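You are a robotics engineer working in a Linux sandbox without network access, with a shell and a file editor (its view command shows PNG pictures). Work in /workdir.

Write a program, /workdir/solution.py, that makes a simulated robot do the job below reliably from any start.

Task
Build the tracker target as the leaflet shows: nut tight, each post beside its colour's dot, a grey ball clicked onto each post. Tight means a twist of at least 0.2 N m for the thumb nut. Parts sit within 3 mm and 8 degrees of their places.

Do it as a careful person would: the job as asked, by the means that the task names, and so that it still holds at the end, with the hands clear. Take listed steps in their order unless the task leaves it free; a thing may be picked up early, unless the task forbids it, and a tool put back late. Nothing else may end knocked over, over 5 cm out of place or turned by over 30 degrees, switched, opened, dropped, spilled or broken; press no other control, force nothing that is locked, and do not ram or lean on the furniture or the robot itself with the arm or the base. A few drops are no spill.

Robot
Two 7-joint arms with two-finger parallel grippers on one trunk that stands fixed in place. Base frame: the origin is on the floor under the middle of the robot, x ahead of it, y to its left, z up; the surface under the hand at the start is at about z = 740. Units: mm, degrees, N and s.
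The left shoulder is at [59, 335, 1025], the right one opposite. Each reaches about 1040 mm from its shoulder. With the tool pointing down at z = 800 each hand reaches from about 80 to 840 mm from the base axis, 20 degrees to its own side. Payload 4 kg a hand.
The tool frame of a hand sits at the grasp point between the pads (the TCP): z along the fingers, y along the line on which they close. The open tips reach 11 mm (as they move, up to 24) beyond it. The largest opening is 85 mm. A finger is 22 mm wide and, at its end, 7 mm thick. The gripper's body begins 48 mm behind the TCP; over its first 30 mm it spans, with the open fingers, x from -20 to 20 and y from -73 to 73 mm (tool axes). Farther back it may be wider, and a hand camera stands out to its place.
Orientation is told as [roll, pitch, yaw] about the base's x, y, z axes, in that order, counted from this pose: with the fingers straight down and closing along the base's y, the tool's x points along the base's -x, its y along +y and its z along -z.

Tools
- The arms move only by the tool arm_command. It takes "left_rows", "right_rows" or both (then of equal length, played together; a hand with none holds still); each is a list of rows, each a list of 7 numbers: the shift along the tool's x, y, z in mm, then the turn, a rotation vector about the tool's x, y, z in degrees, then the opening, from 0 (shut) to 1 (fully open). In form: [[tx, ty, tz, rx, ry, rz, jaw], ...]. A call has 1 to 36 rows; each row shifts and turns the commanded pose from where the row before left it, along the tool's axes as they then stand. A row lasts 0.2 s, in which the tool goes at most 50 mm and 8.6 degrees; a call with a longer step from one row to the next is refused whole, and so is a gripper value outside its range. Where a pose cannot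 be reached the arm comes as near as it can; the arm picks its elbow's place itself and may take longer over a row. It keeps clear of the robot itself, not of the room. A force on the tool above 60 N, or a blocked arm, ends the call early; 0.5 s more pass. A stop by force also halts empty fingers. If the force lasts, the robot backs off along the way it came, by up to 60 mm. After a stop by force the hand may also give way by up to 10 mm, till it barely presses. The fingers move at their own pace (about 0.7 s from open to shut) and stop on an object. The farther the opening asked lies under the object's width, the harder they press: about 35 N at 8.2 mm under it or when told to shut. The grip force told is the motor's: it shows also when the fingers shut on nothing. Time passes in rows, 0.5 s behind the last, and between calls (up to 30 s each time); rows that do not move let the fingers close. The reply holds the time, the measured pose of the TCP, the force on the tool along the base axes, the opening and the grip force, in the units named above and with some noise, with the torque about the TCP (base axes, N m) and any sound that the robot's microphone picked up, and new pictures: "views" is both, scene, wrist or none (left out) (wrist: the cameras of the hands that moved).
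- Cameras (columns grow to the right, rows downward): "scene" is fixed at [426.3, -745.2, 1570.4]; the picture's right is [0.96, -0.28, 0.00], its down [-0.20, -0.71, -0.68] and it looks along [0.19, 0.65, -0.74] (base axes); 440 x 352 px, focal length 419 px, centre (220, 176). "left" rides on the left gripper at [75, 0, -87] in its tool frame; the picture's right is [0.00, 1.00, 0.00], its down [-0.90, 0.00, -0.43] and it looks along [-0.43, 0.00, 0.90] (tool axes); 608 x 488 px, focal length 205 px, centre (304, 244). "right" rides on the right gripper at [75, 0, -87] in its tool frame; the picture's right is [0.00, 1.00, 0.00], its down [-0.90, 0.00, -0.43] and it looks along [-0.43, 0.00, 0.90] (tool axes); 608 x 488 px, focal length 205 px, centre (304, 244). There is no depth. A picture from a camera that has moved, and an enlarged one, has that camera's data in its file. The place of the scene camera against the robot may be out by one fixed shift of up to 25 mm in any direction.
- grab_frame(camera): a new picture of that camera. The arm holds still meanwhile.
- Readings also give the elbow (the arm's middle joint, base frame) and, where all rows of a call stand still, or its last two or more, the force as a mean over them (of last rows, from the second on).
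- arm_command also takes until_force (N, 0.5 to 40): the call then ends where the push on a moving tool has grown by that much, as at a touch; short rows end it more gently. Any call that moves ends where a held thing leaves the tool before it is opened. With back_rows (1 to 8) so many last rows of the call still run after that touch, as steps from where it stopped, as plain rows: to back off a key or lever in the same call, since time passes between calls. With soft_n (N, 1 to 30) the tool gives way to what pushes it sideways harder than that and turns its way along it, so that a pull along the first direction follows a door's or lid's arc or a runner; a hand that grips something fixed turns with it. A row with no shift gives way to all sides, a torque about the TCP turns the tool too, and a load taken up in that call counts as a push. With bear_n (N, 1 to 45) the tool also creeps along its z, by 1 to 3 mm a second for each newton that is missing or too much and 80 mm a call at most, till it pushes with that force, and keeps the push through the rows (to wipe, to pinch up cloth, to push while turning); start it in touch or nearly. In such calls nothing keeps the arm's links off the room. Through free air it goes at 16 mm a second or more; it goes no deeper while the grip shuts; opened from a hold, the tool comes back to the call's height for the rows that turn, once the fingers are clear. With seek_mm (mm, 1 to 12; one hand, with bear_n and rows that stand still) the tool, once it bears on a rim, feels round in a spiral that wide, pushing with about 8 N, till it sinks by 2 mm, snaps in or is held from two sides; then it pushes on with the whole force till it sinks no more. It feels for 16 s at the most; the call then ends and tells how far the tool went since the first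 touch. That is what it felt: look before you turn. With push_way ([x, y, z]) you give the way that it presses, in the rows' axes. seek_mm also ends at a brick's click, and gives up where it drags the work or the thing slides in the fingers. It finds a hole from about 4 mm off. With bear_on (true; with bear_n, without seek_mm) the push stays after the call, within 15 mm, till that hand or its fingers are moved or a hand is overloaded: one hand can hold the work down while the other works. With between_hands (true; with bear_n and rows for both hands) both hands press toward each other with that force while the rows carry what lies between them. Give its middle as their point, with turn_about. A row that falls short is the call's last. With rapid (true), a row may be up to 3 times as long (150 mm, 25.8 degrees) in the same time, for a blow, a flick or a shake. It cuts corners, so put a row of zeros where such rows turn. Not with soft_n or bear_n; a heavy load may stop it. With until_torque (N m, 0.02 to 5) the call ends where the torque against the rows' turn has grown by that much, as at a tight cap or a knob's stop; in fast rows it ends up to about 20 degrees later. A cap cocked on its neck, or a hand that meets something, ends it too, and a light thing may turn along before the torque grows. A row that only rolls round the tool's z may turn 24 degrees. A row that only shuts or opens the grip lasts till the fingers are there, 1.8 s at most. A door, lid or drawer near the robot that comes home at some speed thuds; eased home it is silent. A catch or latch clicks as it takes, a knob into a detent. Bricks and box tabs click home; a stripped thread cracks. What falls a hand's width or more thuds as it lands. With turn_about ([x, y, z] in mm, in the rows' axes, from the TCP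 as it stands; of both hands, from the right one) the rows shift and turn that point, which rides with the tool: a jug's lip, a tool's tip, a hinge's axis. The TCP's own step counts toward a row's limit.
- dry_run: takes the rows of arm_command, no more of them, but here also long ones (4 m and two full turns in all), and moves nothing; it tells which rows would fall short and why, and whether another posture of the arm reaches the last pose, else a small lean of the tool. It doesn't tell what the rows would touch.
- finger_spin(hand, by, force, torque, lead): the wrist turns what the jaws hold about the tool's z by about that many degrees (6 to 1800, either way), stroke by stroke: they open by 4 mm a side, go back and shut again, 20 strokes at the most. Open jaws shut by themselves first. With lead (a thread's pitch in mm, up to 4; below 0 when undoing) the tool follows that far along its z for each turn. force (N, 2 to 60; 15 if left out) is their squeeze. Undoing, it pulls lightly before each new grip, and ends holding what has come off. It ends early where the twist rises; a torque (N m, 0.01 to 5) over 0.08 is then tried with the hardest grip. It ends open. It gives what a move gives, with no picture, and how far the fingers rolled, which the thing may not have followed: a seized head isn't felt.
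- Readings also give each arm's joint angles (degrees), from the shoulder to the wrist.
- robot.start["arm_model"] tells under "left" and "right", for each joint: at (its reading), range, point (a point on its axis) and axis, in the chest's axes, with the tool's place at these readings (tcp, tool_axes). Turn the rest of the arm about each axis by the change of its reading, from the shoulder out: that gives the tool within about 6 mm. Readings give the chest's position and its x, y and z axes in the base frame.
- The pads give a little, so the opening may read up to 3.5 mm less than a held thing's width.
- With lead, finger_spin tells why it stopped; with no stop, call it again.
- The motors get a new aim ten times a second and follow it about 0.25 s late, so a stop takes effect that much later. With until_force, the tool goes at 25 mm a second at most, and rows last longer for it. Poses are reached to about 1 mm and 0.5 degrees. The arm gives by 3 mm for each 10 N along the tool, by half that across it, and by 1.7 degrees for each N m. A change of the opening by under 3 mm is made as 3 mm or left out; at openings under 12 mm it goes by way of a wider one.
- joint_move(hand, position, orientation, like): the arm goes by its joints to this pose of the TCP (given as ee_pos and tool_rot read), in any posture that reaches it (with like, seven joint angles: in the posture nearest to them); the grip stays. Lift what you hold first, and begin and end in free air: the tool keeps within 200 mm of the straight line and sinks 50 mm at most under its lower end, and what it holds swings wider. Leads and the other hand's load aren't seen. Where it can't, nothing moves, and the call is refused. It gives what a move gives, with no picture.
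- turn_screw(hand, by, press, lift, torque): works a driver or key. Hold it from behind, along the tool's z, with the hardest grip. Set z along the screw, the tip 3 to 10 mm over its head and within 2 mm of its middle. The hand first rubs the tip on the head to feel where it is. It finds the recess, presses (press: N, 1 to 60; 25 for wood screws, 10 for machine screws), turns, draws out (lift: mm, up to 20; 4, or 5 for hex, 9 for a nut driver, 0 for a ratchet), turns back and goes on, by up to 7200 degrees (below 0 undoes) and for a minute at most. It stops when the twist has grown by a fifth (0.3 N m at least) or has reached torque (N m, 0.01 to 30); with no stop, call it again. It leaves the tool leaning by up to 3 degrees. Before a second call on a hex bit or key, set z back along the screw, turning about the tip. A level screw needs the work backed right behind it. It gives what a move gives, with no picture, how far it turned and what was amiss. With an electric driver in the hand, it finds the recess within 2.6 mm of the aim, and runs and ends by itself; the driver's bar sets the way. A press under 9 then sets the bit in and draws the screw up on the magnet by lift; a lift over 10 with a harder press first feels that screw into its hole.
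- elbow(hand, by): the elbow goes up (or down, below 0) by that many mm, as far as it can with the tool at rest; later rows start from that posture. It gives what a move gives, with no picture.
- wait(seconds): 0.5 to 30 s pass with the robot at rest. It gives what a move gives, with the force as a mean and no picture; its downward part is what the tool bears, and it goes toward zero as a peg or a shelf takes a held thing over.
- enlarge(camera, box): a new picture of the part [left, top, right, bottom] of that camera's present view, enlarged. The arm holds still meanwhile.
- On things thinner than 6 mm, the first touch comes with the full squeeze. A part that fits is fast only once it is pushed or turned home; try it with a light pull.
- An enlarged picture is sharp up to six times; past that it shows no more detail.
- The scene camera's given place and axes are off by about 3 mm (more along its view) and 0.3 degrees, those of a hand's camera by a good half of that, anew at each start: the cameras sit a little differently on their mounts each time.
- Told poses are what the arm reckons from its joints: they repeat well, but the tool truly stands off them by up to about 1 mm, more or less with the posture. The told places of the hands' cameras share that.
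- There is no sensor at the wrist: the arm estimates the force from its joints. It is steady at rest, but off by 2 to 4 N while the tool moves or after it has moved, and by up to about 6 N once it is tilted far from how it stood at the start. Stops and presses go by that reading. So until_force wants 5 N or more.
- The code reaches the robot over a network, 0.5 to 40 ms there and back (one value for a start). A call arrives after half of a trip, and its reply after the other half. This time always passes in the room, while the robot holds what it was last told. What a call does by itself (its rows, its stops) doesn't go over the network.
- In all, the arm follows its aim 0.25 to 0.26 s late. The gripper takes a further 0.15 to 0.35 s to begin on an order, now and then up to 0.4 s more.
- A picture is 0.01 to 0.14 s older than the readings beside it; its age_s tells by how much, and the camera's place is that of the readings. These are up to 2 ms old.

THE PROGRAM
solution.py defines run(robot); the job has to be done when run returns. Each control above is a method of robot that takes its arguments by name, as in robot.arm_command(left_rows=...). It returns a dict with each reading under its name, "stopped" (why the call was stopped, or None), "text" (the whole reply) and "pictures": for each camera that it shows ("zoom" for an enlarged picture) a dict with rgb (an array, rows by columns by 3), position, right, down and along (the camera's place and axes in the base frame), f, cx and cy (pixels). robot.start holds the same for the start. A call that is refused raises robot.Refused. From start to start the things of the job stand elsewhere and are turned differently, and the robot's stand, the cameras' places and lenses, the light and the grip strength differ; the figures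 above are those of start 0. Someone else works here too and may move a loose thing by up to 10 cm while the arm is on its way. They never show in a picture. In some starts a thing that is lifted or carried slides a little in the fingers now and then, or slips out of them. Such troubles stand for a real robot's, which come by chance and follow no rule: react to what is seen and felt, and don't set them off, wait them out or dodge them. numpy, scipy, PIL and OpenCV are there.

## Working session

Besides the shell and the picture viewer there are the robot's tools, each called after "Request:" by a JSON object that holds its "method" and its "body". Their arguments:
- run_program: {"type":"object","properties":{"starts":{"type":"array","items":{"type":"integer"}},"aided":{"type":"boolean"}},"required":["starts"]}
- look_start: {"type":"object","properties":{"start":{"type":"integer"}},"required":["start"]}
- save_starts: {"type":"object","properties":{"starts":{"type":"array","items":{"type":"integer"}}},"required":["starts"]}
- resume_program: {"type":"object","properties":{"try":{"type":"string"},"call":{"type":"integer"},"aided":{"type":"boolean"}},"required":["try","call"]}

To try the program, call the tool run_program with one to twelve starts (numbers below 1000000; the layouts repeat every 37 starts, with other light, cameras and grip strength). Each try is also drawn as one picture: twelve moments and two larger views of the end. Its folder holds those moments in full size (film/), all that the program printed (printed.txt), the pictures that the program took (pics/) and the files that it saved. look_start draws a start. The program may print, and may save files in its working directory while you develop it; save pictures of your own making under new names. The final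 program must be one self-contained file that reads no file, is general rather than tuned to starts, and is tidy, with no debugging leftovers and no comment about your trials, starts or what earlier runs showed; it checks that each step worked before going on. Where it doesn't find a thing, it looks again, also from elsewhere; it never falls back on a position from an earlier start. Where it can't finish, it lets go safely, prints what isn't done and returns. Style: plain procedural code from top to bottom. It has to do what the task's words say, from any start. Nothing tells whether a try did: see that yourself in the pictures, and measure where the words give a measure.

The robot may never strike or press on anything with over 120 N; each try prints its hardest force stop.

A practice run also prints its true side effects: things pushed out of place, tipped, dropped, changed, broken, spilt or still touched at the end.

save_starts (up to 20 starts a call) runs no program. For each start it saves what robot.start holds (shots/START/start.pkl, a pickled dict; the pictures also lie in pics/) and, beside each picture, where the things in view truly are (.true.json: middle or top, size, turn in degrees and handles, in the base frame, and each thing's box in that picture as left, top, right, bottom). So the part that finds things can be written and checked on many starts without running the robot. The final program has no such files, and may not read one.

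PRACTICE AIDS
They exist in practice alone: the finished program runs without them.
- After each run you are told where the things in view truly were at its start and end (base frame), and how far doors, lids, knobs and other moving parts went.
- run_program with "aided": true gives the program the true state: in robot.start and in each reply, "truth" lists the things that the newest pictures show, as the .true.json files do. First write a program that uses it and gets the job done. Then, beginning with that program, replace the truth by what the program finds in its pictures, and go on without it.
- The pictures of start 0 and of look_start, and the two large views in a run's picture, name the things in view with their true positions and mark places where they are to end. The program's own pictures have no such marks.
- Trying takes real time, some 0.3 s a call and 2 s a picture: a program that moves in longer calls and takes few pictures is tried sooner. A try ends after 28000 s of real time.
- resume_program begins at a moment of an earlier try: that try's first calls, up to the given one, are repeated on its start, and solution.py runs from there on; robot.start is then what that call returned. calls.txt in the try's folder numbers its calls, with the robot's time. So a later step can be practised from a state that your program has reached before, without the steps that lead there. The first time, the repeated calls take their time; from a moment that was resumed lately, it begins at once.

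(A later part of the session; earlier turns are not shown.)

```bash
cd /workdir; cat src/a_head.py src/b_parts.py src/c_arm.py src/d_cam.py
```

```text
"""Builds the tracker target: spacers, star and bar onto the stem, nut tight, six posts, six balls.

Lengths are in mm, angles in degrees, forces in N. A pose is a pair (place, axes) in the base frame.
"""
from contextlib import suppress
from functools import cache
from itertools import combinations, product
from types import SimpleNamespace

import cv2
import numpy as np
from scipy.ndimage import gaussian_filter1d
from scipy.spatial.transform import Rotation

TABLE = 740.0
UP = np.array([0.0, 0.0, 1.0])
SIDE = {"left": 1, "right": -1}
FULL_OPENING = 85.0
READ_ZERO = np.diag([-1.0, 1.0, -1.0])      # the tool's axes where its orientation reads [0, 0, 0]

cell = SimpleNamespace()                    # the robot, its last readings and what is known of the table


class Trouble(Exception):
    """A step did not go as it should; the text says what was noticed."""


# ---------------------------------------------------------------- geometry

def turn(vector):
    return Rotation.from_rotvec(vector, degrees=True).as_matrix()


def turn_of(axes):
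    return Rotation.from_matrix(axes).as_rotvec(degrees=True)


def bearing(vector):
    return np.degrees(np.arctan2(vector[1], vector[0]))


def along(angle):
    return np.array([np.cos(np.radians(angle)), np.sin(np.radians(angle)), 0.0])


def wrap(angle):
    return (angle + 180) % 360 - 180


def length(vector):
    return float(np.linalg.norm(vector))


def placed(points, pose):
    return np.asarray(points) @ pose[1].T + pose[0]


def compose(outer, inner):
    return placed(inner[0], outer), outer[1] @ inner[1]


def inverse(pose):
    return -pose[1].T @ pose[0], pose[1].T


def raised(pose, by):
    return pose[0] + by * UP, pose[1]


def tool_axes(heading, tilt):
    """The hand with its camera toward `heading` and its fingers tilted that way from straight down."""
    return turn(heading * UP) @ turn([0, -tilt, 0]) @ np.diag([1.0, -1.0, -1.0])


def heading_and_tilt(axes):
    heading = bearing(axes[:, 1]) + 90
    return heading, np.degrees(np.arctan2(axes[:, 2] @ along(heading), -axes[2, 2]))


def ring(radius, z, at=(0, 0)):
    angles = np.linspace(0, 2 * np.pi, 40, endpoint=False)
    return np.c_[at[0] + radius * np.cos(angles), at[1] + radius * np.sin(angles), np.full(40, z)]


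def lathe(*profile, at=(0, 0)):
    return np.vstack([ring(radius, z, at) for radius, z in profile])


def sphere(radius, z):
    return lathe(*[(radius * np.sin(a), z + radius * np.cos(a)) for a in np.linspace(0.08, np.pi - 0.08, 20)])


def block(xs, ys, zs, spacing=1e9):
    """The corners of a box, or with `spacing` a grid of points all over its faces."""
    ticks = [np.linspace(a, b, max(2, int(np.ceil(abs(b - a) / spacing)) + 1)) for a, b in (xs, ys, zs)]
    grid = np.stack(np.meshgrid(*ticks, indexing="ij"), -1)
    outer = np.ones(grid.shape[:3], bool)
    outer[1:-1, 1:-1, 1:-1] = False
    return grid[outer]


# ---------------------------------------------------------------- shapes of things

DOT_HEIGHT, SOCKET_HEIGHT = 7.0, 14.0


def solid(points, colour=None):
    """A convex piece; with a colour, its outline is looked for in pictures."""
    return SimpleNamespace(points=points, colour=colour, flat=False)


def mark(points, colour):
    """A patch on an upper face."""
    return SimpleNamespace(points=points, colour=colour, flat=True)


def colourless(shapes):
    """The same shapes, to be found by any edge."""
    return [shape if shape.flat else solid(shape.points, "any") for shape in shapes]


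def part_kind(name, family, colours, shapes, middle, grip, bite, knobs, lean=90, side_shapes=None, **more):
    """A kind of part, with its foot at the origin and its axis along z; it is looked for in patches of `colours`.

    `middle` and `grip` are the heights of its body's middle and of the point to hold, `bite` is how far the pads
    reach below that point. `knobs` are the cylinders (middle, diameter, length) by which it can be pinched at need.
    On its side, its axis is tilted by `lean` and it looks like `side_shapes`.
    """
    return SimpleNamespace(
        name=name, family=family, colours=colours, shapes=shapes, side_shapes=side_shapes or shapes, middle=middle,
        grip=grip, bite=bite, knobs=knobs, lean=lean, height=round(max(shape.points[:, 2].max() for shape in shapes)),
        width=round(2 * shapes[0].points[:, 0].max()), **more)


def spacer_kind(name, height):
    shapes = [solid(lathe((11, 0), (11, height))), mark(ring(10.9, height - 0.3), "light"),
              mark(ring(6.4, height - 0.4), "dark")]
    return part_kind(name, "spacer", ["light", "grey"], shapes, height / 2, height - 5, 11, [(height / 2 * UP, 22, height)],
                     side_shapes=[solid(lathe((10, 0.3), (10, height - 0.3)), "grey")])


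def post_kind(colour, body):
    top = 10 + body
    shapes = [solid(lathe((5.9, 10), (5.9, top - 2), (4.9, top)), colour), solid(lathe((2, 0), (2.9, 1), (2.9, 10)), "any"),
              solid(lathe((1.5, top), (1.5, top + 5.5), (1, top + 6)), "any")]
    return part_kind(colour + " post", "post", [colour], shapes, 10 + body / 2, top - 8, 13,
                     [(z * UP, 12, body) for z in (15, 10 + body / 2, top - 7)])


def frame_kind(name, sockets):
    """Sockets are (colour of the dot, bearing, radius); the flat of the hub's hole faces -x."""
    shapes, dots, seats = [solid(lathe((14.3, 0), (14.9, 1), (14.9, 15), (14.3, 16)), "dark")], [], []
    for colour, angle, radius in sockets:
        seats.append((colour, radius * along(angle) + SOCKET_HEIGHT * UP))
        dots.append((colour, (radius - 17) * along(angle) + DOT_HEIGHT * UP))
        shapes += [solid(lathe((8.5, 0), (8.9, 1), (8.9, SOCKET_HEIGHT - 0.5), (8.5, SOCKET_HEIGHT), at=seats[-1][1]), "dark"),
                   solid(block((0, radius), (-5.8, 5.8), (0, DOT_HEIGHT)) @ turn(angle * UP).T, "dark"),
                   mark(ring(5, DOT_HEIGHT, dots[-1][1]), colour)]
    knobs = [(8 * UP, 30, 16)] + [(seat - SOCKET_HEIGHT / 2 * UP, 18, SOCKET_HEIGHT) for _, seat in seats]
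    return part_kind(name, "frame", [], shapes, 8, 15, 6.7, knobs, dots=dict(dots), seats=seats)


SHORT_SPACER, LONG_SPACER = spacer_kind("short spacer", 20), spacer_kind("long spacer", 30)
POSTS = {colour: post_kind(colour, body) for colour, body in (("red", 25), ("blue", 45), ("green", 65))}
STAR = frame_kind("star", [("red", 115, 86), ("blue", -130, 66), ("blue", 50, 72), ("green", -65, 82)])
BAR = frame_kind("bar", [("red", 172.5, 52), ("green", -5, 58)])
NUT = part_kind("thumb nut", "nut", ["brass"], [solid(lathe((13, 5), (13, 15)), "brass"), solid(lathe((8, 0), (8, 5))),
                                                mark(ring(3, 15), "dark")], 10, 11, 7.5, [(10 * UP, 26, 15)])
BALL = part_kind("ball", "ball", ["grey"], [solid(sphere(9.5, 14.5), "grey"), solid(lathe((5.5, 0), (5.5, 7)), "grey")],
                 14.5, 14.5, 7, [(14.5 * UP, 19, 19)], lean=74)
STOCK = [SHORT_SPACER, STAR, LONG_SPACER, BAR, NUT] + 2 * list(POSTS.values()) + 6 * [BALL]

BASE_TOP, STEM_TOP = 16.0, 109.0
ARROW = np.array([[-52.7, 0, BASE_TOP], [-31, 13.6, BASE_TOP], [-31, -13.6, BASE_TOP]])
BASE = [solid(lathe((60, 0), (60, BASE_TOP - 1)), "any"), mark(ARROW, "orange"),
        solid(lathe((6, BASE_TOP), (6, 92.5), (3, 97))), solid(lathe((3, 97), (3, STEM_TOP)))]
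PLATE = np.array([100.0, 160.0])            # the size of the post rack and of the ball tray
RACK_TOP, TRAY_TOP = 14.0, 8.0
RACK_HOLES = [(x, y, RACK_TOP - 10) for x in (-27, 27) for y in (-50, 0, 50)]


def finger_tip(opening):
    """How far the tips reach beyond the TCP."""
    return 24.3 - 0.96 * (57.15 - np.sqrt(57.15 ** 2 - (opening / 2 - 5) ** 2))


def gripper_boxes(opening):
    """The hand as boxes in its tool frame: first what rides on the fingers, then its body."""
    half, tip = opening / 2, finger_tip(opening)
    finger = [((-11, 11), (half, half + 7), (tip - 37, tip)), ((-11, 11), (half, half + 13), (tip - 40, tip - 6)),
              ((-19.5, 19.5), (half + 2, half + 14), (tip - 52, tip - 42)),
              ((-14, 14), (half + 7, half + 30), (tip - 60, tip - 40)), ((-14, 14), (20, max(half + 30, 66)), (-85, -48))]
    body = [((-20, 20), (-45, 45), (-100, -48)), ((-38, 38), (-38, 38), (-160, -98)),
            ((-56, -31), (-20, 20), (-120, -83)), ((36, 98), (-22, 22), (-170, -83)), ((-55, 55), (-55, 55), (-330, -160))]
    return finger + [(xs, (-ys[1], -ys[0]), zs) for xs, ys, zs in finger] + body


def pad_shapes(opening):
    """Both pads with their rounded tips, and the backing that hides their outer edges."""
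    half, tip = opening / 2, finger_tip(opening)
    arc = ring(5, 0)[:, :2]
    face = np.vstack([arc + [-6, tip - 5], arc + [6, tip - 5], [[-11, tip - 37.3], [11, tip - 37.3]]])
    shapes = []
    for side in (1, -1):
        shapes.append(solid(np.vstack([np.insert(face, 1, side * y, 1) for y in (half, half + 7)]), "dark"))
        shapes.append(solid(block((-11, 11), (side * (half + 1), side * (half + 30)), (tip - 60, tip - 8))))
    return shapes


# ---------------------------------------------------------------- arms

GIVE = 1.5          # mm by which the arm may give for each N


def order(name, **arguments):
    try:
        reply = getattr(cell.robot, name)(**arguments)
    except cell.robot.Refused as refusal:
        raise Trouble(f"{name} was refused ({refusal})") from None
    if "left_ee_pos" in reply:
        cell.reading = reply
    return reply


def tool_pose(hand):
    axes = Rotation.from_euler("xyz", cell.reading[hand + "_tool_rot"], degrees=True).as_matrix() @ READ_ZERO
    return np.array(cell.reading[hand + "_ee_pos"], float), axes


def measure_arm(hand):
    model = cell.reading["arm_model"][hand]
    joints = np.array(model["point"])
    return SimpleNamespace(
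        shoulder=joints[1] @ np.array(cell.reading["chest axes"]) + cell.reading["chest position"],
        upper=length(joints[3] - joints[1]), fore=length(joints[5] - joints[3]), hand=length(model["tcp"] - joints[5]),
        aim=tool_pose(hand), opening=FULL_OPENING, lens=np.zeros(3), gains=None, load=None, hold=None,
        held_width=0, release=FULL_OPENING, origin=None)


def arm_bearing(hand, pose):
    arm = cell.arms[hand]
    return bearing(pose[0] - arm.hand * pose[1][:, 2] - arm.shoulder)


def strain(hand, pose):
    """How awkward a pose is for the arm: 0 if easy, infinite if out of reach."""
    arm = cell.arms[hand]
    wrist = pose[0] - arm.hand * pose[1][:, 2]
    span = length(wrist - arm.shoulder)
    spare = arm.upper + arm.fore - span
    heading, tilt = heading_and_tilt(pose[1])
    swing = abs(wrap(heading - arm_bearing(hand, pose)))
    if spare < 5 or span < 285 or wrist[0] < 190 or swing > 135 or SIDE[hand] * pose[0][1] < -260:
        return np.inf
    out = (wrist - arm.shoulder) / span
    down = (out[2] * out - UP) / length(out[2] * out - UP)
    fold = np.arccos((arm.fore ** 2 + span ** 2 - arm.upper ** 2) / (2 * arm.fore * span))
    bend = np.degrees(np.arccos((np.cos(fold) * out + np.sin(fold) * down) @ pose[1][:, 2]))
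    if bend > 105:
        return np.inf
    sideways = abs(np.sin(np.radians(tilt))) * min(swing, 90) / 30
    return (max(0, 1 - spare / 40) + max(0, 350 - span) / 60 + max(0, 15 - bend) / 30 + (swing / 130) ** 2
            + sideways ** 2)


def play(hand, poses, step=25.0, rest=3, **options):
    """Leads the tool straight through the poses in rows of at most `step`, rests, and gives the last reply."""
    arm = cell.arms[hand]
    place, axes = arm.aim
    rows = []
    for next_place, next_axes in poses:
        spin = turn_of(axes.T @ next_axes)
        count = int(max(1, np.ceil(length(next_place - place) / step), np.ceil(length(spin) / 8)))
        for _ in range(count):
            rows.append([*(axes.T @ (next_place - place) / count), *(spin / count)])
            axes = axes @ turn(spin / count)
        place = next_place
    rows = np.insert(np.array(rows + rest * [[0.0] * 6]), 6, arm.opening / FULL_OPENING, 1)
    arm.aim = place, axes
    for batch in np.array_split(rows, int(np.ceil(len(rows) / 36))):
        reply = order("arm_command", **{hand + "_rows": batch.tolist()}, **options)
        if reply["stopped"]:
            arm.aim = tool_pose(hand)
            break
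    return reply


def settle(hand, pose):
    """Nudges the tool till it reads plumb over or at the pose; a single move leaves it about 1 mm off."""
    for _ in range(8):
        if length((tool_pose(hand)[0] - pose[0])[:2]) < 0.5:
            break
        cell.arms[hand].aim = tool_pose(hand)
        play(hand, [pose], rest=2)


def feel_down(hand, by, force, step=2.0):
    """Lowers the tool by so much and by what the arm gives, till it feels the force."""
    return play(hand, [raised(cell.arms[hand].aim, -by - GIVE * force)], step, rest=0, until_force=force)


def is_at(hand, pose):
    place, axes = tool_pose(hand)
    return length(place - pose[0]) < 4 and length(turn_of(axes.T @ pose[1])) < 2


def swing_to(hand, pose):
    """Goes to a pose in free air by the joints, and so untangles the arm."""
    direction = arm_bearing(hand, pose)
    roll = wrap(heading_and_tilt(pose[1])[0] - direction)
    like = [-SIDE[hand] * direction, 35, 0, 85, 0, 55, -SIDE[hand] * roll]
    orientation = Rotation.from_matrix(pose[1] @ READ_ZERO).as_euler("xyz", degrees=True)
    order("joint_move", hand=hand, position=pose[0].tolist(), orientation=orientation.tolist(),
          like=[float(angle) for angle in like])
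    cell.arms[hand].aim = pose if is_at(hand, pose) else tool_pose(hand)


def set_opening(hand, opening):
    cell.arms[hand].opening = float(np.clip(opening, 0, FULL_OPENING))
    play(hand, [], rest=7)
    return cell.reading[hand + "_width"]


# ---------------------------------------------------------------- cameras

LENS = np.array([75.0, 0.0, -87.5])         # the hand camera's nominal place and axes in the tool frame
LENS_AXES = np.array([[0.0, 1.0, 0.0], [-0.9026, 0.0, -0.4305], [-0.4305, 0.0, 0.9026]]).T
TABLE_TINT = np.array([0.77, 1.0, 0.82])


def project(view, points):
    seen = (np.asarray(points) - view.eye) @ view.axes
    return seen[..., :2] / np.maximum(seen[..., 2:], 1.0) * view.focal + view.centre


def on_level(view, pixel, z):
    ray = view.axes @ [*((pixel - view.centre) / view.focal), 1.0]
    return view.eye + ray * (z - view.eye[2]) / min(ray[2], -1e-3)


def scale_at(view, point):
    """Pixels to a millimetre."""
    return view.focal / max((point - view.eye) @ view.axes[:, 2], 1.0)


def shade(rgb, colour):
    """A measure that is about 1 on things of that colour and about 0 around them; "any" gives three of them."""
    r, g, b = np.moveaxis(rgb + 0.04, -1, 0)
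    total = r + g + b
    greenness, warmth = (g - (r + b) / 2) / total, (r - b) / total
    return {
        "red": lambda: (r - 1.5 * g + 0.5 * b) / total / 0.55,
        "blue": lambda: (b - np.maximum(r, g)) / total / 0.22,
        "green": lambda: (greenness - 0.05) / 0.24 - 3 * np.maximum(warmth, 0),
        "brass": lambda: (np.minimum(r, g) - b) / total / 0.28,
        "orange": lambda: warmth / 0.55,
        "grey": lambda: (np.clip([1 - greenness / 0.075, 1.5 - abs(warmth) / 0.12], 0, 1).prod(0)
                         * np.maximum(np.log(total / 1.15) / 0.65, 0)),
        "light": lambda: np.minimum(r, b) - 0.65,
        "dark": lambda: -np.log(g),
        "table": lambda: (greenness > 0.028) & (greenness < 0.14) & (abs(warmth) < 0.12) & (total > 1),
        "any": lambda: np.stack([np.log(total), 10 * greenness, 3 * warmth], -1),
    }[colour]()


def make_view(hand, picture):
    """A picture with its colours evened out by the table's, and the camera's calibrated place."""
    arm = cell.arms[hand]
    rgb = cv2.GaussianBlur(np.asarray(picture["rgb"], np.float32), (0, 0), 0.8)
    pixels = rgb[::4, ::4].reshape(-1, 3) + 1
    greenness = pixels[:, 1] / np.sqrt(pixels[:, 0] * pixels[:, 2])
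    table = pixels[(greenness > 1.15) & (greenness < 1.6) & (pixels[:, 1] > 35)]
    if len(table) > 0.1 * len(pixels) or arm.gains is None:
        arm.gains = TABLE_TINT / np.median(table if len(table) else pixels, axis=0)
    tool, opening = tool_pose(hand), cell.reading[hand + "_width"]
    view = SimpleNamespace(
        rgb=rgb * arm.gains.astype(np.float32), eye=np.asarray(picture["position"]) + tool[1] @ arm.lens,
        axes=np.column_stack([picture["right"], picture["down"], picture["along"]]), focal=picture["f"],
        centre=np.array([picture["cx"], picture["cy"]]) - 0.5, hand=hand, tool=tool, opening=opening,
        hidden=np.zeros(rgb.shape[:2], np.uint8))
    for box in gripper_boxes(opening)[:-3]:
        paint(view.hidden, view, placed(block(*box), tool), 1.5)
    if arm.load:
        blank_out(view, arm.load.kind.shapes, compose(tool, arm.hold))
    return view


def paint(mask, view, points, margin):
    """Marks in the mask what a convex piece covers, with a margin."""
    hull = np.rint(cv2.convexHull(np.clip(project(view, points), -9000, 9000).astype(np.float32))).astype(np.int32)
    cv2.fillConvexPoly(mask, hull, 1)
    cv2.polylines(mask, [hull], True, 1, int(np.clip(2 * margin * scale_at(view, np.mean(points, axis=0)), 1, 40)))


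def blank_out(view, shapes, pose):
    for shape in shapes:
        paint(view.hidden, view, placed(shape.points, pose), 1.2)


def is_shown(view, pixels, border=4):
    last = np.array(view.hidden.shape[::-1]) - 1
    column, row = np.moveaxis(np.clip(pixels, 0, last).astype(int), -1, 0)
    return ((pixels >= border) & (pixels <= last - border)).all(-1) & (view.hidden[row, column] == 0)


def in_tool(view):
    """The same view told in the tool's frame, with the hand and its load no longer blanked out."""
    eye, axes = compose(inverse(view.tool), (view.eye, view.axes))
    return SimpleNamespace(**{**vars(view), "eye": eye, "axes": axes, "hidden": np.zeros_like(view.hidden)})


def snap(hand, box):
    return make_view(hand, order("enlarge", camera=hand, box=[int(edge) for edge in box])["pictures"]["zoom"])


def snap_around(hand, points, margin):
    """An enlarged picture that holds the points with a margin around them."""
    whole = cell.robot.start["pictures"][hand]
    size = np.array(whole["rgb"].shape[1::-1])
    place, axes = tool_pose(hand)
    view = SimpleNamespace(eye=place + axes @ LENS, axes=axes @ LENS_AXES, focal=whole["f"], centre=size / 2)
    pixels = project(view, points)
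    need = np.ptp(pixels, axis=0) + 2 * margin * scale_at(view, np.mean(points, axis=0))
    half = size * np.clip(max(need / size), 1 / 6, 1) / 2
    middle = np.clip((pixels.min(0) + pixels.max(0)) / 2, half, size - half)
    return snap(hand, [*(middle - half), *(middle + half)])
```

```bash
cd /workdir; cat src/e_fit.py src/f_find.py
```

```text
# ---------------------------------------------------------------- fitting shapes to pictures

def freedom(shifts=(), turns=()):
    """The ways in which a fit may move a thing, each as large as the error to be expected."""
    return np.array([[*shift, 0, 0, 0] for shift in shifts] + [[0, 0, 0, *spin] for spin in turns], float)


def on_floor(spread, spin=0):
    return freedom(spread * np.eye(3)[:2], [spin * UP] if spin else [])


def nudged(pose, move, pivot):
    return pivot + move[:3] + turn(move[3:]) @ (pose[0] - pivot), turn(move[3:]) @ pose[1]


def outline(view, points):
    """The corners of a convex piece's outline, in space and in the picture, and its sides' outward normals."""
    pixels = project(view, points).astype(np.float32)
    corners = cv2.convexHull(pixels, returnPoints=False)[:, 0]
    sides = np.roll(pixels[corners], -1, 0) - pixels[corners]
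    lengths = np.hypot(*sides.T) + 1e-6
    return points[corners], pixels[corners], sides[:, ::-1] * [1, -1] / lengths[:, None], lengths


def find_edges(view, shapes, pose, span):
    """Points on the shapes' outlines, their normals, how far along these an edge lies, and how clear it is."""
    scale = scale_at(view, pose[0])
    outlines = [outline(view, placed(shape.points, pose)) for shape in shapes]
    offsets = np.arange(-int(span * scale) - 4, int(span * scale) + 5)
    found = [(np.zeros((0, 3)), np.zeros((0, 2)), np.zeros(0), np.zeros(0))]
    for shape, (corners, _, normals, lengths) in zip(shapes, outlines):
        too_small = shape.colour == "any" and lengths.sum() < 60
        if not shape.colour or too_small or (shape.flat and (view.eye - corners[0]) @ pose[1][:, 2] < 0):
            continue
        count, ends = int(np.clip(lengths.sum() / 4, 10, 70)), np.cumsum(lengths)
        steps = (np.arange(count) + 0.5) * ends[-1] / count
        side = np.searchsorted(ends, steps)
        share = ((ends[side] - steps) / lengths[side])[:, None]
        points = share * corners[side] + (1 - share) * np.roll(corners, -1, 0)[side]
        pixels, normals = project(view, points), normals[side]
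        keep = is_shown(view, pixels)
        for other, (_, polygon, outward, _) in zip(shapes, outlines):
            if other is not shape and not other.flat and not shape.flat:
                keep &= (pixels @ outward.T - (polygon * outward).sum(1)).max(1) > 1.5
        if keep.any():
            across = (pixels[keep, None] + offsets[:, None] * normals[keep, None]).astype(np.float32)
            profiles = shade(cv2.remap(view.rgb, across, None, cv2.INTER_LINEAR, None, cv2.BORDER_REPLICATE), shape.colour)
            found.append((points[keep], normals[keep], *steepest_fall(profiles, offsets, max(1.0, scale / 6))))
    return [np.concatenate(column) for column in zip(*found)]


def steepest_fall(profiles, offsets, blur):
    fall = -gaussian_filter1d(profiles, blur, axis=1, order=1, mode="nearest") * blur
    if fall.ndim == 3:
        fall = np.linalg.norm(fall, axis=2)
    best = (fall * np.exp(-(offsets / offsets[-1]) ** 2))[:, 1:-1].argmax(1) + 1
    before, peak, after = (fall[np.arange(len(fall)), best + step] for step in (-1, 0, 1))
    between = np.clip((before - after) / np.minimum(2 * (before - 2 * peak + after), -1e-6), -1, 1)
    return offsets[best] + between, np.clip((peak - 0.03) / 0.08, 0, 1)


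def fit(views, shapes, pose, moves, span, pivot=None):
    """Moves the shapes from `pose` onto their edges, looked for `span` to both sides.

    Gives the pose, the share of the visible outline that lies on an edge, and the number of points that do.
    """
    start, amounts = pose, np.zeros(len(moves))
    pivot = pose[0] if pivot is None else pivot
    for reach in (span, span / 2, span / 4, span / 6):
        found = []
        for view in views:
            points, normals, gaps, clear = find_edges(view, shapes, pose, reach)
            flow = moves[:, None, :3] + np.cross(np.radians(moves[:, None, 3:]), points - pivot)
            slopes = 100 * ((project(view, points + flow / 100) - project(view, points)) * normals).sum(2).T
            found.append((slopes, gaps, clear, np.full(len(gaps), scale_at(view, pose[0]))))
        slopes, gaps, clear, scale = (np.concatenate(column) for column in zip(*found))
        step = np.zeros(len(moves))
        for width in (reach, reach / 2, reach / 3, reach / 3):
            miss = (gaps - slopes @ step) / np.maximum(width * scale, 1.5)
            weighted = slopes.T * clear / (1 + miss ** 2) ** 2 / 3
            step = np.linalg.solve(weighted @ slopes + np.eye(len(moves)), weighted @ gaps - amounts)
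        amounts += step
        pose = nudged(start, amounts @ moves, pivot)
    hits = clear @ np.exp(-((gaps - slopes @ step) / np.maximum(0.5 * scale, 2.6)) ** 4)
    return SimpleNamespace(pose=pose, share=hits / (len(gaps) + 3), hits=hits)


def search(view, shapes, pose, moves, span, pivot, hops):
    """Fits from `pose` and from poses a hop away; one of those wins only if it is clearly better."""
    near = fit([view], shapes, pose, moves, span, pivot)
    far = max((fit([view], shapes, nudged(pose, hop, pivot), moves, span, pivot + hop[:3]) for hop in hops),
              key=lambda result: result.hits)
    log('   search', near.share, near.hits, far.hits, 'FAR' if far.hits > 1.2 * near.hits + 2 else '')
    return far if far.hits > 1.2 * near.hits + 2 else near


def calibrate(hand, views):
    """Finds how the camera sits on its mount from where it sees the open pads."""
    views = [in_tool(view) for view in views]
    result = fit(views, pad_shapes(views[0].opening), (np.zeros(3), np.eye(3)), freedom(4 * np.eye(3)), 6)
    if result.share > 0.3:
        cell.arms[hand].lens = cell.arms[hand].lens - result.pose[0]
    return result


# ---------------------------------------------------------------- the table and what is on it

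MAP_CORNER, MAP_SIZE = np.array([200, -800]), np.array([1000, 1600])     # height maps, 1 mm to a cell


def map_cells(points):
    index = np.clip(np.rint(np.asarray(points)[..., :2] - MAP_CORNER).astype(int), 0, MAP_SIZE - 1)
    return index[..., 0], index[..., 1]


def height_map(pieces):
    """How high above the table these convex pieces reach."""
    heights = np.zeros(MAP_SIZE, np.uint8)
    for points in sorted(pieces, key=lambda points: points[:, 2].max()):
        hull = cv2.convexHull(np.column_stack(map_cells(points)[::-1]).astype(np.int32))
        cv2.fillConvexPoly(heights, hull, int(np.clip(round(points[:, 2].max() - TABLE), 0, 255)))
    return heights


def disc(radius):
    return cv2.getStructuringElement(cv2.MORPH_ELLIPSE, (2 * radius + 1, 2 * radius + 1))


def pieces_of(shapes, pose):
    return [placed(shape.points, pose) for shape in shapes if not shape.flat]


def middle_of(kind, pose):
    return placed([0, 0, kind.middle], pose)


def blobs(view, colour, least, most):
    """The outlines, in pixels, of the patches of a colour whose area in mm2 lies between the two."""
    mask = cv2.morphologyEx((shade(view.rgb, colour) > 0.5).astype(np.uint8), cv2.MORPH_CLOSE, disc(1))
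    for contour in cv2.findContours(mask * (1 - view.hidden), cv2.RETR_LIST, cv2.CHAIN_APPROX_NONE)[0]:
        if len(contour) > 7 and cv2.contourArea(contour, oriented=True) < 0:
            hull = cv2.convexHull(contour)[:, 0].astype(float)
            if least < area(np.array([on_level(view, pixel, TABLE + 12)[:2] for pixel in hull])) < most:
                yield hull


def area(polygon):
    return cv2.contourArea(polygon.astype(np.float32))


def centre_of(polygon):
    moments = cv2.moments(polygon.astype(np.float32))
    return np.array([moments["m10"], moments["m01"]]) / moments["m00"]


def showing(views, point):
    return [view for view in views if is_shown(view, project(view, point), -15 * scale_at(view, point))]


def best_fit(views, shapes, poses, moves, span):
    results = [fit(seen_by, shapes, pose, moves, span) for pose in poses if (seen_by := showing(views, pose[0]))]
    return max(results, key=lambda result: result.share, default=SimpleNamespace(share=0))


def find_base(views):
    """The base's pose, or None; its turn is taken from the one best picture, since the cameras never quite agree."""
    arrows = [on_level(view, centre_of(hull), TABLE + BASE_TOP) for view in views for hull in blobs(view, "orange", 200, 400)]
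    guesses = [(arrow - turn(yaw * UP) @ ARROW.mean(0), turn(yaw * UP)) for arrow in arrows for yaw in range(0, 360, 20)]
    result = best_fit(views, BASE, guesses, on_floor(5, 10), 8)
    log('base', result.share)
    if result.share < 0.5:
        return None
    singly = [fit([view], BASE, result.pose, on_floor(3, 5), 4) for view in views]
    return result.pose[0], max(singly, key=lambda single: single.hits).pose[1]


def bare_table(views, points):
    """Which points lie in front of bare table in some picture, so that nothing can be there."""
    bare = np.zeros(len(points), bool)
    for view in views:
        pixels = project(view, points)
        shown = is_shown(view, pixels, 1)
        bare[shown] |= shade(view.rgb[pixels[shown, 1].astype(int), pixels[shown, 0].astype(int)], "table")
    return bare


def map_scenery(views):
    """Maps what is too large to be a part: rack, tray and base, and other things as high as they might be."""
    coarse = 4
    grid = np.stack(np.mgrid[:MAP_SIZE[0]:coarse, :MAP_SIZE[1]:coarse], -1) + MAP_CORNER + coarse / 2
    grid = np.insert(grid, 2, TABLE + 6, 2)
    bare = bare_table(views, grid.reshape(-1, 3)).reshape(grid.shape[:2]).astype(np.uint8)
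    bare = cv2.morphologyEx(bare, cv2.MORPH_OPEN, disc(1))
    top = max(cv2.findContours(bare, cv2.RETR_EXTERNAL, cv2.CHAIN_APPROX_SIMPLE)[0], key=cv2.contourArea)
    table = cv2.fillConvexPoly(np.zeros_like(bare), cv2.convexHull(top), 1)
    count, labels = cv2.connectedComponents(cv2.morphologyEx(table * (1 - bare), cv2.MORPH_OPEN, disc(6)))
    floors, other, cell.holes = [], np.zeros_like(bare), []
    for label in range(1, count):
        points = grid[labels == label]
        plate = fit_plate(views, points)
        if plate:
            floors.append(placed(plate.corners, plate.pose))
            cell.holes.extend(placed(RACK_HOLES, plate.pose) if plate.top == RACK_TOP else [])
        elif length(points.mean(0) - cell.base[0]) > 40:
            other |= cv2.dilate((labels == label).astype(np.uint8), disc(2))
    standing = other > 0
    for z in range(10, 260, 10):
        other[standing] = z
        standing[standing] = ~bare_table(views, grid[standing] + z * UP)
    fine = np.ones((coarse, coarse), np.uint8)
    cell.table = np.kron(table * (other == 0), fine)
    cell.scenery = np.maximum(height_map(floors), np.kron(cv2.morphologyEx(other, cv2.MORPH_CLOSE, disc(4)), fine))
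    cell.floor = np.maximum(cell.scenery, height_map([placed(lathe((60, 0), (60, BASE_TOP)), cell.base)]))


def fit_plate(views, points):
    """The rack or the tray, if one of them covers these points."""
    centre, sides, angle = cv2.minAreaRect(points[:, :2].astype(np.float32))
    if abs(np.sort(sides) - PLATE).max() > 30:
        return None
    pose = np.array([*centre, TABLE]), turn((angle + 90 * (sides[0] > sides[1])) * UP)
    shades = [view.rgb[row, column].sum() for view in views for pixels in [project(view, points)]
              for column, row in pixels[is_shown(view, pixels)].astype(int)]
    top = RACK_TOP if np.median(shades) > 2.6 else TRAY_TOP
    corners = block(*np.outer(PLATE, [-0.5, 0.5]), (0, top))
    return SimpleNamespace(corners=corners, top=top, pose=fit(views, [solid(corners, "any")], pose, on_floor(8, 5), 12).pose)


def floor_under(view, pixel, above):
    """The points at which a pixel's ray passes so far `above` the floor that is there."""
    for floor in (BASE_TOP, RACK_TOP, TRAY_TOP, 0):
        point = on_level(view, pixel, TABLE + floor + above)
        if cell.floor[map_cells(point)] == floor and cell.table[map_cells(point)]:
            yield point


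def stances(kind, view, hull):
    """The poses in which a round part could stand or lie to make this patch in the picture."""
    pixel = centre_of(hull)
    seen_at = kind.height if kind.family == "spacer" else kind.middle
    for point in floor_under(view, pixel, seen_at):
        yield point - seen_at * UP, np.eye(3)
        if kind is NUT:
            yield point + (kind.height - seen_at) * UP, turn([0, 180, 0])
    flat = np.array([on_level(view, corner, TABLE + kind.width / 2)[:2] for corner in hull], np.float32)
    _, sides, angle = cv2.minAreaRect(flat)
    directions = (angle + 90 * (sides[1] > sides[0]) + np.arange(0, 360, 180 if kind.family == "post" else 45)) % 360
    for point in floor_under(view, pixel, kind.width / 2):
        for direction in directions[(kind.family != "spacer") | (abs(directions - 180) <= 90)]:
            yield lying(kind, point, direction)


def lying(kind, middle, direction, slope=0):
    axes = turn(direction * UP) @ turn([0, kind.lean - slope, 0])
    return middle - kind.middle * axes[:, 2], axes


def is_upright(pose):
    return pose[1][2, 2] > 0.8


def is_lying(kind, pose):
    return kind.family != "frame" and abs(pose[1][2, 2]) < 0.6


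def is_propped(kind, pose):
    """Whether a part neither stands nor lies level."""
    return min(abs(pose[1][2, 2] - np.cos(np.radians([0, kind.lean, 180])))) > 1e-9


def shapes_of(kind, pose):
    return kind.shapes if is_upright(pose) else kind.side_shapes


def fit_part(views, kind, pose, span):
    """Fits a part along its floor; one that is propped up may also rise and tip."""
    keyed = kind.family == "frame"
    moves = on_floor(span, 4 * span * (keyed or not is_upright(pose)))
    if is_propped(kind, pose):
        moves = np.vstack([moves, freedom([span * UP], 2 * span * pose[1].T[1 - keyed:2])])
    result = fit(showing(views, middle_of(kind, pose)) or views, shapes_of(kind, pose), pose, moves, span,
                 middle_of(kind, pose))
    return SimpleNamespace(kind=kind, **vars(result))


def merit(sighting):
    """How well a sighting fits, with credit for being level, for standing upright and for sitting in a hole."""
    in_hole = any(length(sighting.pose[0] - hole) < 5 for hole in cell.holes)
    return sighting.share + is_upright(sighting.pose) * (0.05 + 0.15 * in_hole) - 0.12 * is_propped(sighting.kind, sighting.pose)


def find_round(views, kinds, colour):
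    """Sightings of parts of these kinds in patches of a colour; posts are first looked for in the rack's holes."""
    sightings = [fit_part(views, kind, (hole, np.eye(3)), 4) for kind in kinds if kind.family == "post"
                 for hole in cell.holes if showing(views, hole + kind.middle * UP)]
    least, most = min(kind.width for kind in kinds) ** 2 / 3, max(kind.width * kind.height for kind in kinds) * 2.5
    for view in views:
        for hull in blobs(view, colour, least, most):
            if any(seen.share > 0.8 and cv2.pointPolygonTest(hull.astype(np.float32), project(
                    view, middle_of(seen.kind, seen.pose)).tolist(), False) > 0 for seen in sightings):
                continue
            results = []
            for kind in kinds:
                for pose in stances(kind, view, hull):
                    faces = [placed(shape.points, pose) for shape in shapes_of(kind, pose) if shape.colour == colour]
                    if faces and area(hull) > 0.5 * area(outline(view, faces[0])[1]):
                        results.append(fit_part(views, kind, pose, 5))
            for seen in sorted(results, key=merit)[-1:]:
                sightings.append(seen)
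                if seen.kind.family == "post" and not is_upright(seen.pose):
                    middle, direction = middle_of(seen.kind, seen.pose), bearing(seen.pose[1][:, 2])
                    sightings += [fit_part(views, seen.kind, lying(seen.kind, middle, direction, slope), 5) for slope in (12, -12)]
    return sightings


def dots_of(views, colour):
    """Where dots of a colour may be: on a level floor, or else where the rays from two pictures cross."""
    patches = [(view, centre_of(hull)) for view in views for hull in blobs(view, colour, 15, 140)]
    level = [point for view, pixel in patches for point in floor_under(view, pixel, DOT_HEIGHT)]
    crossings = []
    for (a, ray_a), (b, ray_b) in combinations([(view.eye, on_level(view, pixel, TABLE) - view.eye) for view, pixel in patches], 2):
        shares = np.linalg.lstsq(np.column_stack([ray_a, -ray_b]), b - a)[0]
        ends = a + shares[0] * ray_a, b + shares[1] * ray_b
        if length(ends[0] - ends[1]) < 4 and 0.7 < shares[0] < 1 and all(length(ends[0] - other) > 6 for other in crossings):
            crossings.append(np.mean(ends, axis=0))
    return level, crossings


def find_frames(views, kinds):
    """Sightings of the star and the bar, by their red and green dots."""
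    sightings = []
    for kind, reds, greens, rolls in [(kind, *dots) for kind in kinds for dots in zip(
            dots_of(views, "red"), dots_of(views, "green"), ([0], [0, 12, -12, 24, -24]))]:
        between = kind.dots["green"] - kind.dots["red"]
        for red, green, roll in product(reds, greens, rolls):
            slope = np.degrees(np.arctan2(green[2] - red[2], length((green - red)[:2]))) if len(rolls) > 1 else 0
            axes = turn(bearing(green - red) * UP) @ turn([0, -slope, 0]) @ turn([roll, 0, 0]) @ turn(-bearing(between) * UP)
            pose = red - axes @ kind.dots["red"], axes
            if is_upright(pose) and length(placed(kind.dots["green"], pose) - green) < 7 and not any(
                    seen.share > 0.7 and length(seen.pose[0] - pose[0]) < 12 for seen in sightings):
                sightings.append(fit_part(views, kind, pose, 4))
    return sightings


def sight_parts(views, kinds):
    """All parts of these kinds that the pictures show, the clearest first."""
    kinds = list({kind.name: kind for kind in kinds}.values())
    sightings = find_frames(views, [kind for kind in kinds if kind.family == "frame"])
    for colour in dict.fromkeys(colour for kind in kinds for colour in kind.colours):
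        sightings += find_round(views, [kind for kind in kinds if colour in kind.colours], colour)
    distinct = []
    for seen in sorted(sightings, key=merit, reverse=True):
        taken = height_map([piece for other in distinct for piece in pieces_of(other.kind.shapes, other.pose)])
        if seen.share > 0.3 and not taken[map_cells(middle_of(seen.kind, seen.pose))]:
            distinct.append(seen)
    return distinct
```

```bash
cd /workdir; cat src/g_plan.py
```

```text
# ---------------------------------------------------------------- planning

PLAY, NARROW_PLAY = 6.0, 3.0        # the gap between each open pad and the part, as a rule and in a tight place
HOVER = 55.0                        # how far above a grip the hand stops to look
EASY = 4.0                          # the cost up to which a move is taken without looking for a better one
TIP, SHIFT = 40, 42.0               # how far the target may be tipped, and moved from its place, to free a part


def obstacles(without=None):
    pieces = pieces_of(BASE, cell.base)
    for part in cell.parts:
        if part is not without and part.pose is not None:
            pieces += pieces_of(part.kind.shapes, part.pose)
    return np.maximum(cell.floor, height_map(pieces))


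def room_without(part):
    """The obstacles' heights, widened by three margins, each with what it costs to come that near."""
    heights = obstacles(part)
    return [(cv2.dilate(heights, disc(margin)), cost) for margin, cost in ((2, np.inf), (5, 1.5), (10, 0.4))]


@cache
def hand_points(width, play=PLAY):
    """Points all over the hand, opened for a part of that width."""
    opening = min(width + 2 * play, FULL_OPENING)
    tip = finger_tip(opening)
    points = [shape.points[::3] for shape in pad_shapes(opening) if shape.colour]
    for xs, ys, zs in gripper_boxes(opening):
        if zs[1] > -25:
            points.append(block(xs, ys, (zs[0], min(zs[1], tip - 5)), 5))
        else:
            points.append(block(*[np.add(sorted(sides), (-3, 3)) for sides in (xs, ys, zs)], 10))
    return np.vstack(points) + (finger_tip(width) - tip) * UP


def is_covered(part):
    """Whether something reaches over a part, so that it can't be lifted straight up."""
    own = height_map(pieces_of(part.kind.shapes, part.pose))
    return (obstacles(part)[own > 0] > own[own > 0] + 6.0).mean() > 0.04


def is_crowded(part):
    return length((part.pose[0] - cell.base[0])[:2]) < 140


def pose_cost(hand, tool, width, room, rise, play=PLAY):
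    """What it costs to hold a part at this pose of the tool, coming straight down from `rise` above."""
    cost = max(strain(hand, tool), strain(hand, raised(tool, rise)))
    if cost < np.inf:
        points = placed(hand_points(width, play), tool)
        where = map_cells(points)
        cost += next((price for heights, price in room if (points[:, 2] < TABLE + 1 + heights[where]).any()), 0)
    return cost


def pinching(point, width, bite, axes, tilt):
    """The tool's pose for holding a point between the pads' lower corners, which reach `bite` below it."""
    sine = abs(np.sin(np.radians(tilt)))
    inward = np.clip((bite - 5) / (sine + 0.3), 0, 6)
    behind_tips = 5 + (bite - 5 - inward * sine) / np.cos(np.radians(tilt))
    return point - axes @ [(inward - 6) * (1 if tilt >= 0 else -1), 0, finger_tip(width) - behind_tips], axes


def gripping(kind, pose, heading, tilt):
    """The tool's pose for taking a part that stands or lies at `pose`."""
    axes, bite = tool_axes(heading, tilt), min(kind.bite, kind.width / 2 - 1.5)
    if is_upright(pose):
        axes, bite = pose[1] @ tool_axes(heading - bearing(pose[1][:, 0]), tilt), kind.bite
    return pinching(placed(kind.grip * UP, pose), kind.width, bite, axes, tilt)


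def spun(pose, angle):
    return pose[0], turn(angle * UP) @ pose[1]


def best_move(kind, start, goal, room, rise, plumb=False):
    """The cheapest way to take a part from `start` to `goal` in one grip; with `plumb` the tool must point down."""
    best = SimpleNamespace(cost=np.inf)
    if is_upright(start):
        hub_flats = bearing(start[1][:, 0]) + np.arange(22.5, 360, 45)
        headings = hub_flats if kind.family == "frame" else range(-180, 180, 15)
        tilts = (0, 2, 4) if plumb else range(-10, 51, 5)
    else:
        skews = (0, 15, -15, 30, -30) if kind is BALL and not is_upright(goal) else [0]
        headings, tilts = bearing(start[1][:, 1]) + np.add.outer((90, -90), skews).ravel(), range(-60, 61, 5)
    spins = range(0, 360, 15) if kind.family != "frame" and is_upright(goal) else [0]
    for hand in SIDE:
        for tilt in tilts:
            takes = [(pose_cost(hand, tool, kind.width, room, HOVER), tool)
                     for heading in headings for tool in [gripping(kind, start, heading, tilt)]]
            if kind.family != "frame" and is_upright(start):
                takes = [min(takes, key=lambda take: take[0])]
            for take_cost, tool in takes:
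                grip = compose(inverse(start), tool)
                lean = heading_and_tilt(goal[1] @ grip[1])[1]
                cost = take_cost + (tilt / 60) ** 4 + ((lean / 3) ** 2 if plumb else ((lean - 6) / 30) ** 2)
                for spin in spins if cost < best.cost else []:
                    seat = spun(goal, spin)
                    total = cost + pose_cost(hand, compose(seat, grip), kind.width, room, rise)
                    if total < best.cost:
                        best = SimpleNamespace(cost=total, hand=hand, grip=grip, goal=seat)
    return best


def free_spots(part):
    """A few roomy places on the table within easy reach."""
    blocked = (obstacles(part) > 0) | (cell.table == 0)
    roomy = cv2.distanceTransform((~blocked).astype(np.uint8), cv2.DIST_L2, 5)
    need = 25 + max(length(point[:2]) for shape in part.kind.shapes for point in shape.points[::5])
    spots = []
    for near in ((480, 0), (560, 170), (560, -170), (480, 300), (480, -300)):
        grid = np.stack(np.mgrid[-90:91:10, -90:91:10, :1], -1).reshape(-1, 3) + [*near, TABLE]
        space = roomy[map_cells(grid)]
        choice = np.argmax(np.minimum(space, need + 25) - 0.1 * np.hypot(*(grid[:, :2] - near).T))
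        if space[choice] > need:
            spots.append(grid[choice].astype(float))
    return spots


def stopovers(part, upright):
    """Poses in which the part could stand, or lie, on a free spot to be gripped anew."""
    kind = part.kind
    yaws = [0] if upright and kind.family != "frame" else range(0, 360, 30)
    return [(spot, turn(yaw * UP)) if upright else lying(kind, spot + kind.width / 2 * UP, yaw)
            for spot in free_spots(part) for yaw in yaws]


def cheapest(moves):
    return min(moves, key=lambda move: move.cost, default=SimpleNamespace(cost=np.inf))


def plan_move(part, step):
    """The next move for a part: to its seat, or to a free spot first if no single grip serves well.

    What lies on its side, but for a post, is first stood up on the table.
    """
    kind, room = part.kind, room_without(part)
    if is_covered(part) or not (is_upright(part.pose) or is_lying(kind, part.pose)):
        return cheapest([])
    to_seat = is_upright(part.pose) or kind.family == "post"
    goals = [seat_of(step)] if to_seat else stopovers(part, True)

    def onward(start):
        return cheapest(best_move(kind, start, goal, room, step.depth + 15, to_seat and kind is NUT) for goal in goals)

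    best = onward(part.pose)
    best.aim = "seat" if to_seat else "stopover"
    for between in stopovers(part, is_upright(part.pose)) if best.cost > EASY else []:
        first = best_move(kind, part.pose, between, room, HOVER)
        first.cost, first.aim = first.cost + 2, "stopover"
        if first.cost < best.cost:
            first.cost += onward(between).cost
            best = cheapest([best, first])
    best.part, best.width, best.play = part, kind.width, PLAY
    return best


def pinches(part):
    """All ways to pinch a part by one of its knobs: the tool's pose, the width held and how poor a hold it is."""
    axis = part.pose[1][:, 2]
    for centre, diameter, extent in part.kind.knobs:
        if abs(axis[2]) > 0.8 or part.kind is BALL:
            ways = [(heading, diameter) for heading in np.arange(0, 360, 15) + bearing(part.pose[1][:, 0])]
        else:
            ways = [(bearing(axis) + angle, extent if angle % 180 else diameter) for angle in range(0, 360, 90)]
        for (heading, width), tilt, bite in product(ways, range(-20, 61, 10), (6, 3.5)):
            if width < 35:
                tool = pinching(placed(centre, part.pose), width, bite, tool_axes(heading, tilt), tilt)
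                yield tool, width, (tilt / 60) ** 2 + (6 - bite) / 2 + length(centre[:2]) / 60


def plan_rescue(part):
    """Any way to get a part onto a free spot; one that is upside down is let go leaning so that it settles upright."""
    room, spots, best = [(cv2.dilate(obstacles(), disc(1)), np.inf)], free_spots(part), cheapest([])
    for (tool, width, poorness), hand in product([] if is_covered(part) else pinches(part), SIDE):
        grip, tilt = compose(inverse(part.pose), tool), heading_and_tilt(tool[1])[1]
        turns_over = part.pose[1][2, 2] < -0.8 and tilt > 45 and abs(grip[1][0, 1]) < 0.3
        cost = poorness - 20 * turns_over + pose_cost(hand, tool, width, room, HOVER, NARROW_PLAY)
        for spot in spots if cost < best.cost else []:
            axes = tool_axes(bearing(spot - cell.arms[hand].shoulder), tilt - 115 * turns_over) @ grip[1].T
            body = np.vstack(pieces_of(part.kind.shapes, (np.zeros(3), axes)))
            goal = spot - [*body.mean(0)[:2], body[:, 2].min()], axes
            total = cost + pose_cost(hand, raised(compose(goal, grip), 2), width, room, HOVER, NARROW_PLAY)
            if total < best.cost:
                best = SimpleNamespace(cost=total, hand=hand, grip=grip, goal=goal, aim="rescue", part=part, width=width,
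                                       play=NARROW_PLAY)
    return best


def plan_shift(part):
    """A way to free a part from under the target's arms, by holding the target at its top.

    It is tipped if the part lies on its base, so that the part slides off, and then set down a little way off.
    """
    middle = middle_of(part.kind, part.pose)
    toward = bearing(middle - cell.base[0])
    angles = np.r_[0:TIP + 1:4, TIP:-1:-4] if length((middle - cell.base[0])[:2]) < 62 else [0]
    path = [nudged(cell.base, np.r_[0, 0, 0, angle * along(toward + 90)], cell.base[0] + 60 * along(toward)) for angle in angles]
    loose = [piece for other in cell.parts if other.pose and not other.built and other is not part
             for piece in pieces_of(other.kind.shapes, other.pose)]
    around = cv2.dilate(np.maximum(cell.scenery, height_map(loose)), disc(4))
    target = np.vstack(pieces_of(BASE, cell.base) + [piece for other in cell.parts if other.built
                                                     for piece in pieces_of(other.kind.shapes, other.pose)])
    places = [cell.home + SHIFT * along(angle) for angle in range(0, 360, 15)]
    places = [place for place in places if not any(
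        (moved[:, 2] < TABLE + around[map_cells(moved)]).any()
        for share in (0.3, 0.65, 1) for moved in [target + share * (place - cell.base[0])])]
    place = max(places + [cell.base[0]], key=lambda place: length((place - middle)[:2]))
    path += [raised(cell.base, 12), (place + 12 * UP, cell.base[1]), (place, cell.base[1])]
    has_nut = any(other.kind is NUT and other.built for other in cell.parts)
    point, width = (STEM_TOP - 1.5, NUT.width) if has_nut else (STEM_TOP - 4, 6)
    room, best = room_without(None), cheapest([])
    for hand, heading, tilt in product(SIDE if is_crowded(part) else [], range(-180, 180, 15), range(-10, 31, 10)):
        tool = pinching(placed(point * UP, cell.base), width, 5.5, tool_axes(heading, tilt), tilt)
        grip = compose(inverse(cell.base), tool)
        cost = pose_cost(hand, tool, width, room, HOVER) + max(strain(hand, compose(pose, grip)) for pose in path)
        if cost < best.cost:
            best = SimpleNamespace(cost=cost, hand=hand, grip=grip, path=path, width=width, aim="shift")
    return best


def choose_move(step):
    """Plans for the loose parts of the step's kind, first for those that the growing target will crowd."""
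    found = [part for part in cell.parts if part.kind is step.kind and not part.built and part.pose]
    if not found:
        raise Trouble(f"no {step.kind.name} is to be seen")
    for plan in (lambda part: plan_move(part, step), plan_rescue, plan_shift):
        moves = []
        for part in sorted(found, key=lambda part: (not is_crowded(part), not is_upright(part.pose))):
            moves.append(plan(part))
            if moves[-1].cost < (np.inf if is_crowded(part) else EASY):
                break
        if cheapest(moves).cost < np.inf:
            return cheapest(moves)
    raise Trouble(f"neither hand can get at the {step.kind.name}")


def within_reach(hand, pose):
    """The pose, drawn in level toward the shoulder if the arm would be stretched out."""
    arm = cell.arms[hand]
    wrist = pose[0] - arm.hand * pose[1][:, 2] - arm.shoulder
    most = np.sqrt(max((arm.upper + arm.fore - 8) ** 2 - wrist[2] ** 2, 0))
    return pose[0] - max(0, length(wrist[:2]) - most) * along(bearing(wrist)), pose[1]


def travel(hand, goal):
    """Swings the hand and its load to a pose, no higher than it takes to clear what lies between."""
    arm = cell.arms[hand]
    if cell.floor is None:
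        play(hand, [goal], 40)
        return
    ends = []
    for pose in (arm.aim, goal):
        wrist, direction = pose[0] - arm.hand * pose[1][:, 2] - arm.shoulder, arm_bearing(hand, pose)
        heading, tilt = heading_and_tilt(pose[1])
        ends.append([length(wrist[:2]), wrist[2], direction, wrap(heading - direction), tilt])
    count = int(3 + length(goal[0] - arm.aim[0]) / 18 + abs(np.diff(ends, axis=0)[0, 2:]).max() / 6)
    path = []
    for radius, z, direction, roll, tilt in np.linspace(*ends, count):
        axes = tool_axes(direction + roll, tilt)
        path.append((arm.shoulder + radius * along(direction) + z * UP + arm.hand * axes[:, 2], axes))
    path[0], path[-1] = arm.aim, goal
    points = np.vstack([hand_points(FULL_OPENING if arm.opening > 60 else 20)]
                       + (pieces_of(arm.load.kind.shapes, arm.hold) if arm.load else []))
    heights = np.maximum(cv2.dilate(obstacles(), disc(18)), 42) + TABLE + 16
    needed = np.array([pose[0][2] + max(0, (heights[map_cells(moved)] - moved[:, 2]).max())
                       for pose in path for moved in [placed(points, pose)]])
    apart = np.maximum(abs(np.subtract.outer(np.arange(count), np.arange(count))) - 1, 0)
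    levels = (needed - 12 * apart).max(1)
    path = [within_reach(hand, raised(pose, level - pose[0][2])) for pose, level in zip(path, levels)]
    stopped = play(hand, path + [goal])["stopped"]
    check_load(hand)
    if stopped:
        raise Trouble(f"the {hand} arm was stopped on its way ({stopped})")
    if not is_at(hand, goal):
        arm.aim = tool_pose(hand)
        play(hand, [goal])
    if not is_at(hand, goal):
        swing_to(hand, within_reach(hand, raised(goal, max(0, tool_pose(hand)[0][2] - goal[0][2]))))
        play(hand, [goal])
        check_load(hand)
    if not is_at(hand, goal):
        raise Trouble(f"the {hand} arm fell short of its pose")


def check_load(hand):
    arm = cell.arms[hand]
    if arm.load and cell.reading[hand + "_width"] < arm.held_width - 6:
        name, arm.load = arm.load.kind.name, None
        raise Trouble(f"the {name} is no longer between the fingers")


def rest_pose(hand):
    return np.array([330.0, SIDE[hand] * 480, 980]), tool_axes(0, 0)


def park(hand):
    if not is_at(hand, rest_pose(hand)):
        travel(hand, rest_pose(hand))


def untangle(hand):
    """A steep grip can leave the wrist flipped over, which costs it range; it is turned back at the rest pose."""
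    if abs(cell.reading[hand + "_joint angles"][4]) > 100:
        park(hand)
        with suppress(Trouble):
            swing_to(hand, rest_pose(hand))
```

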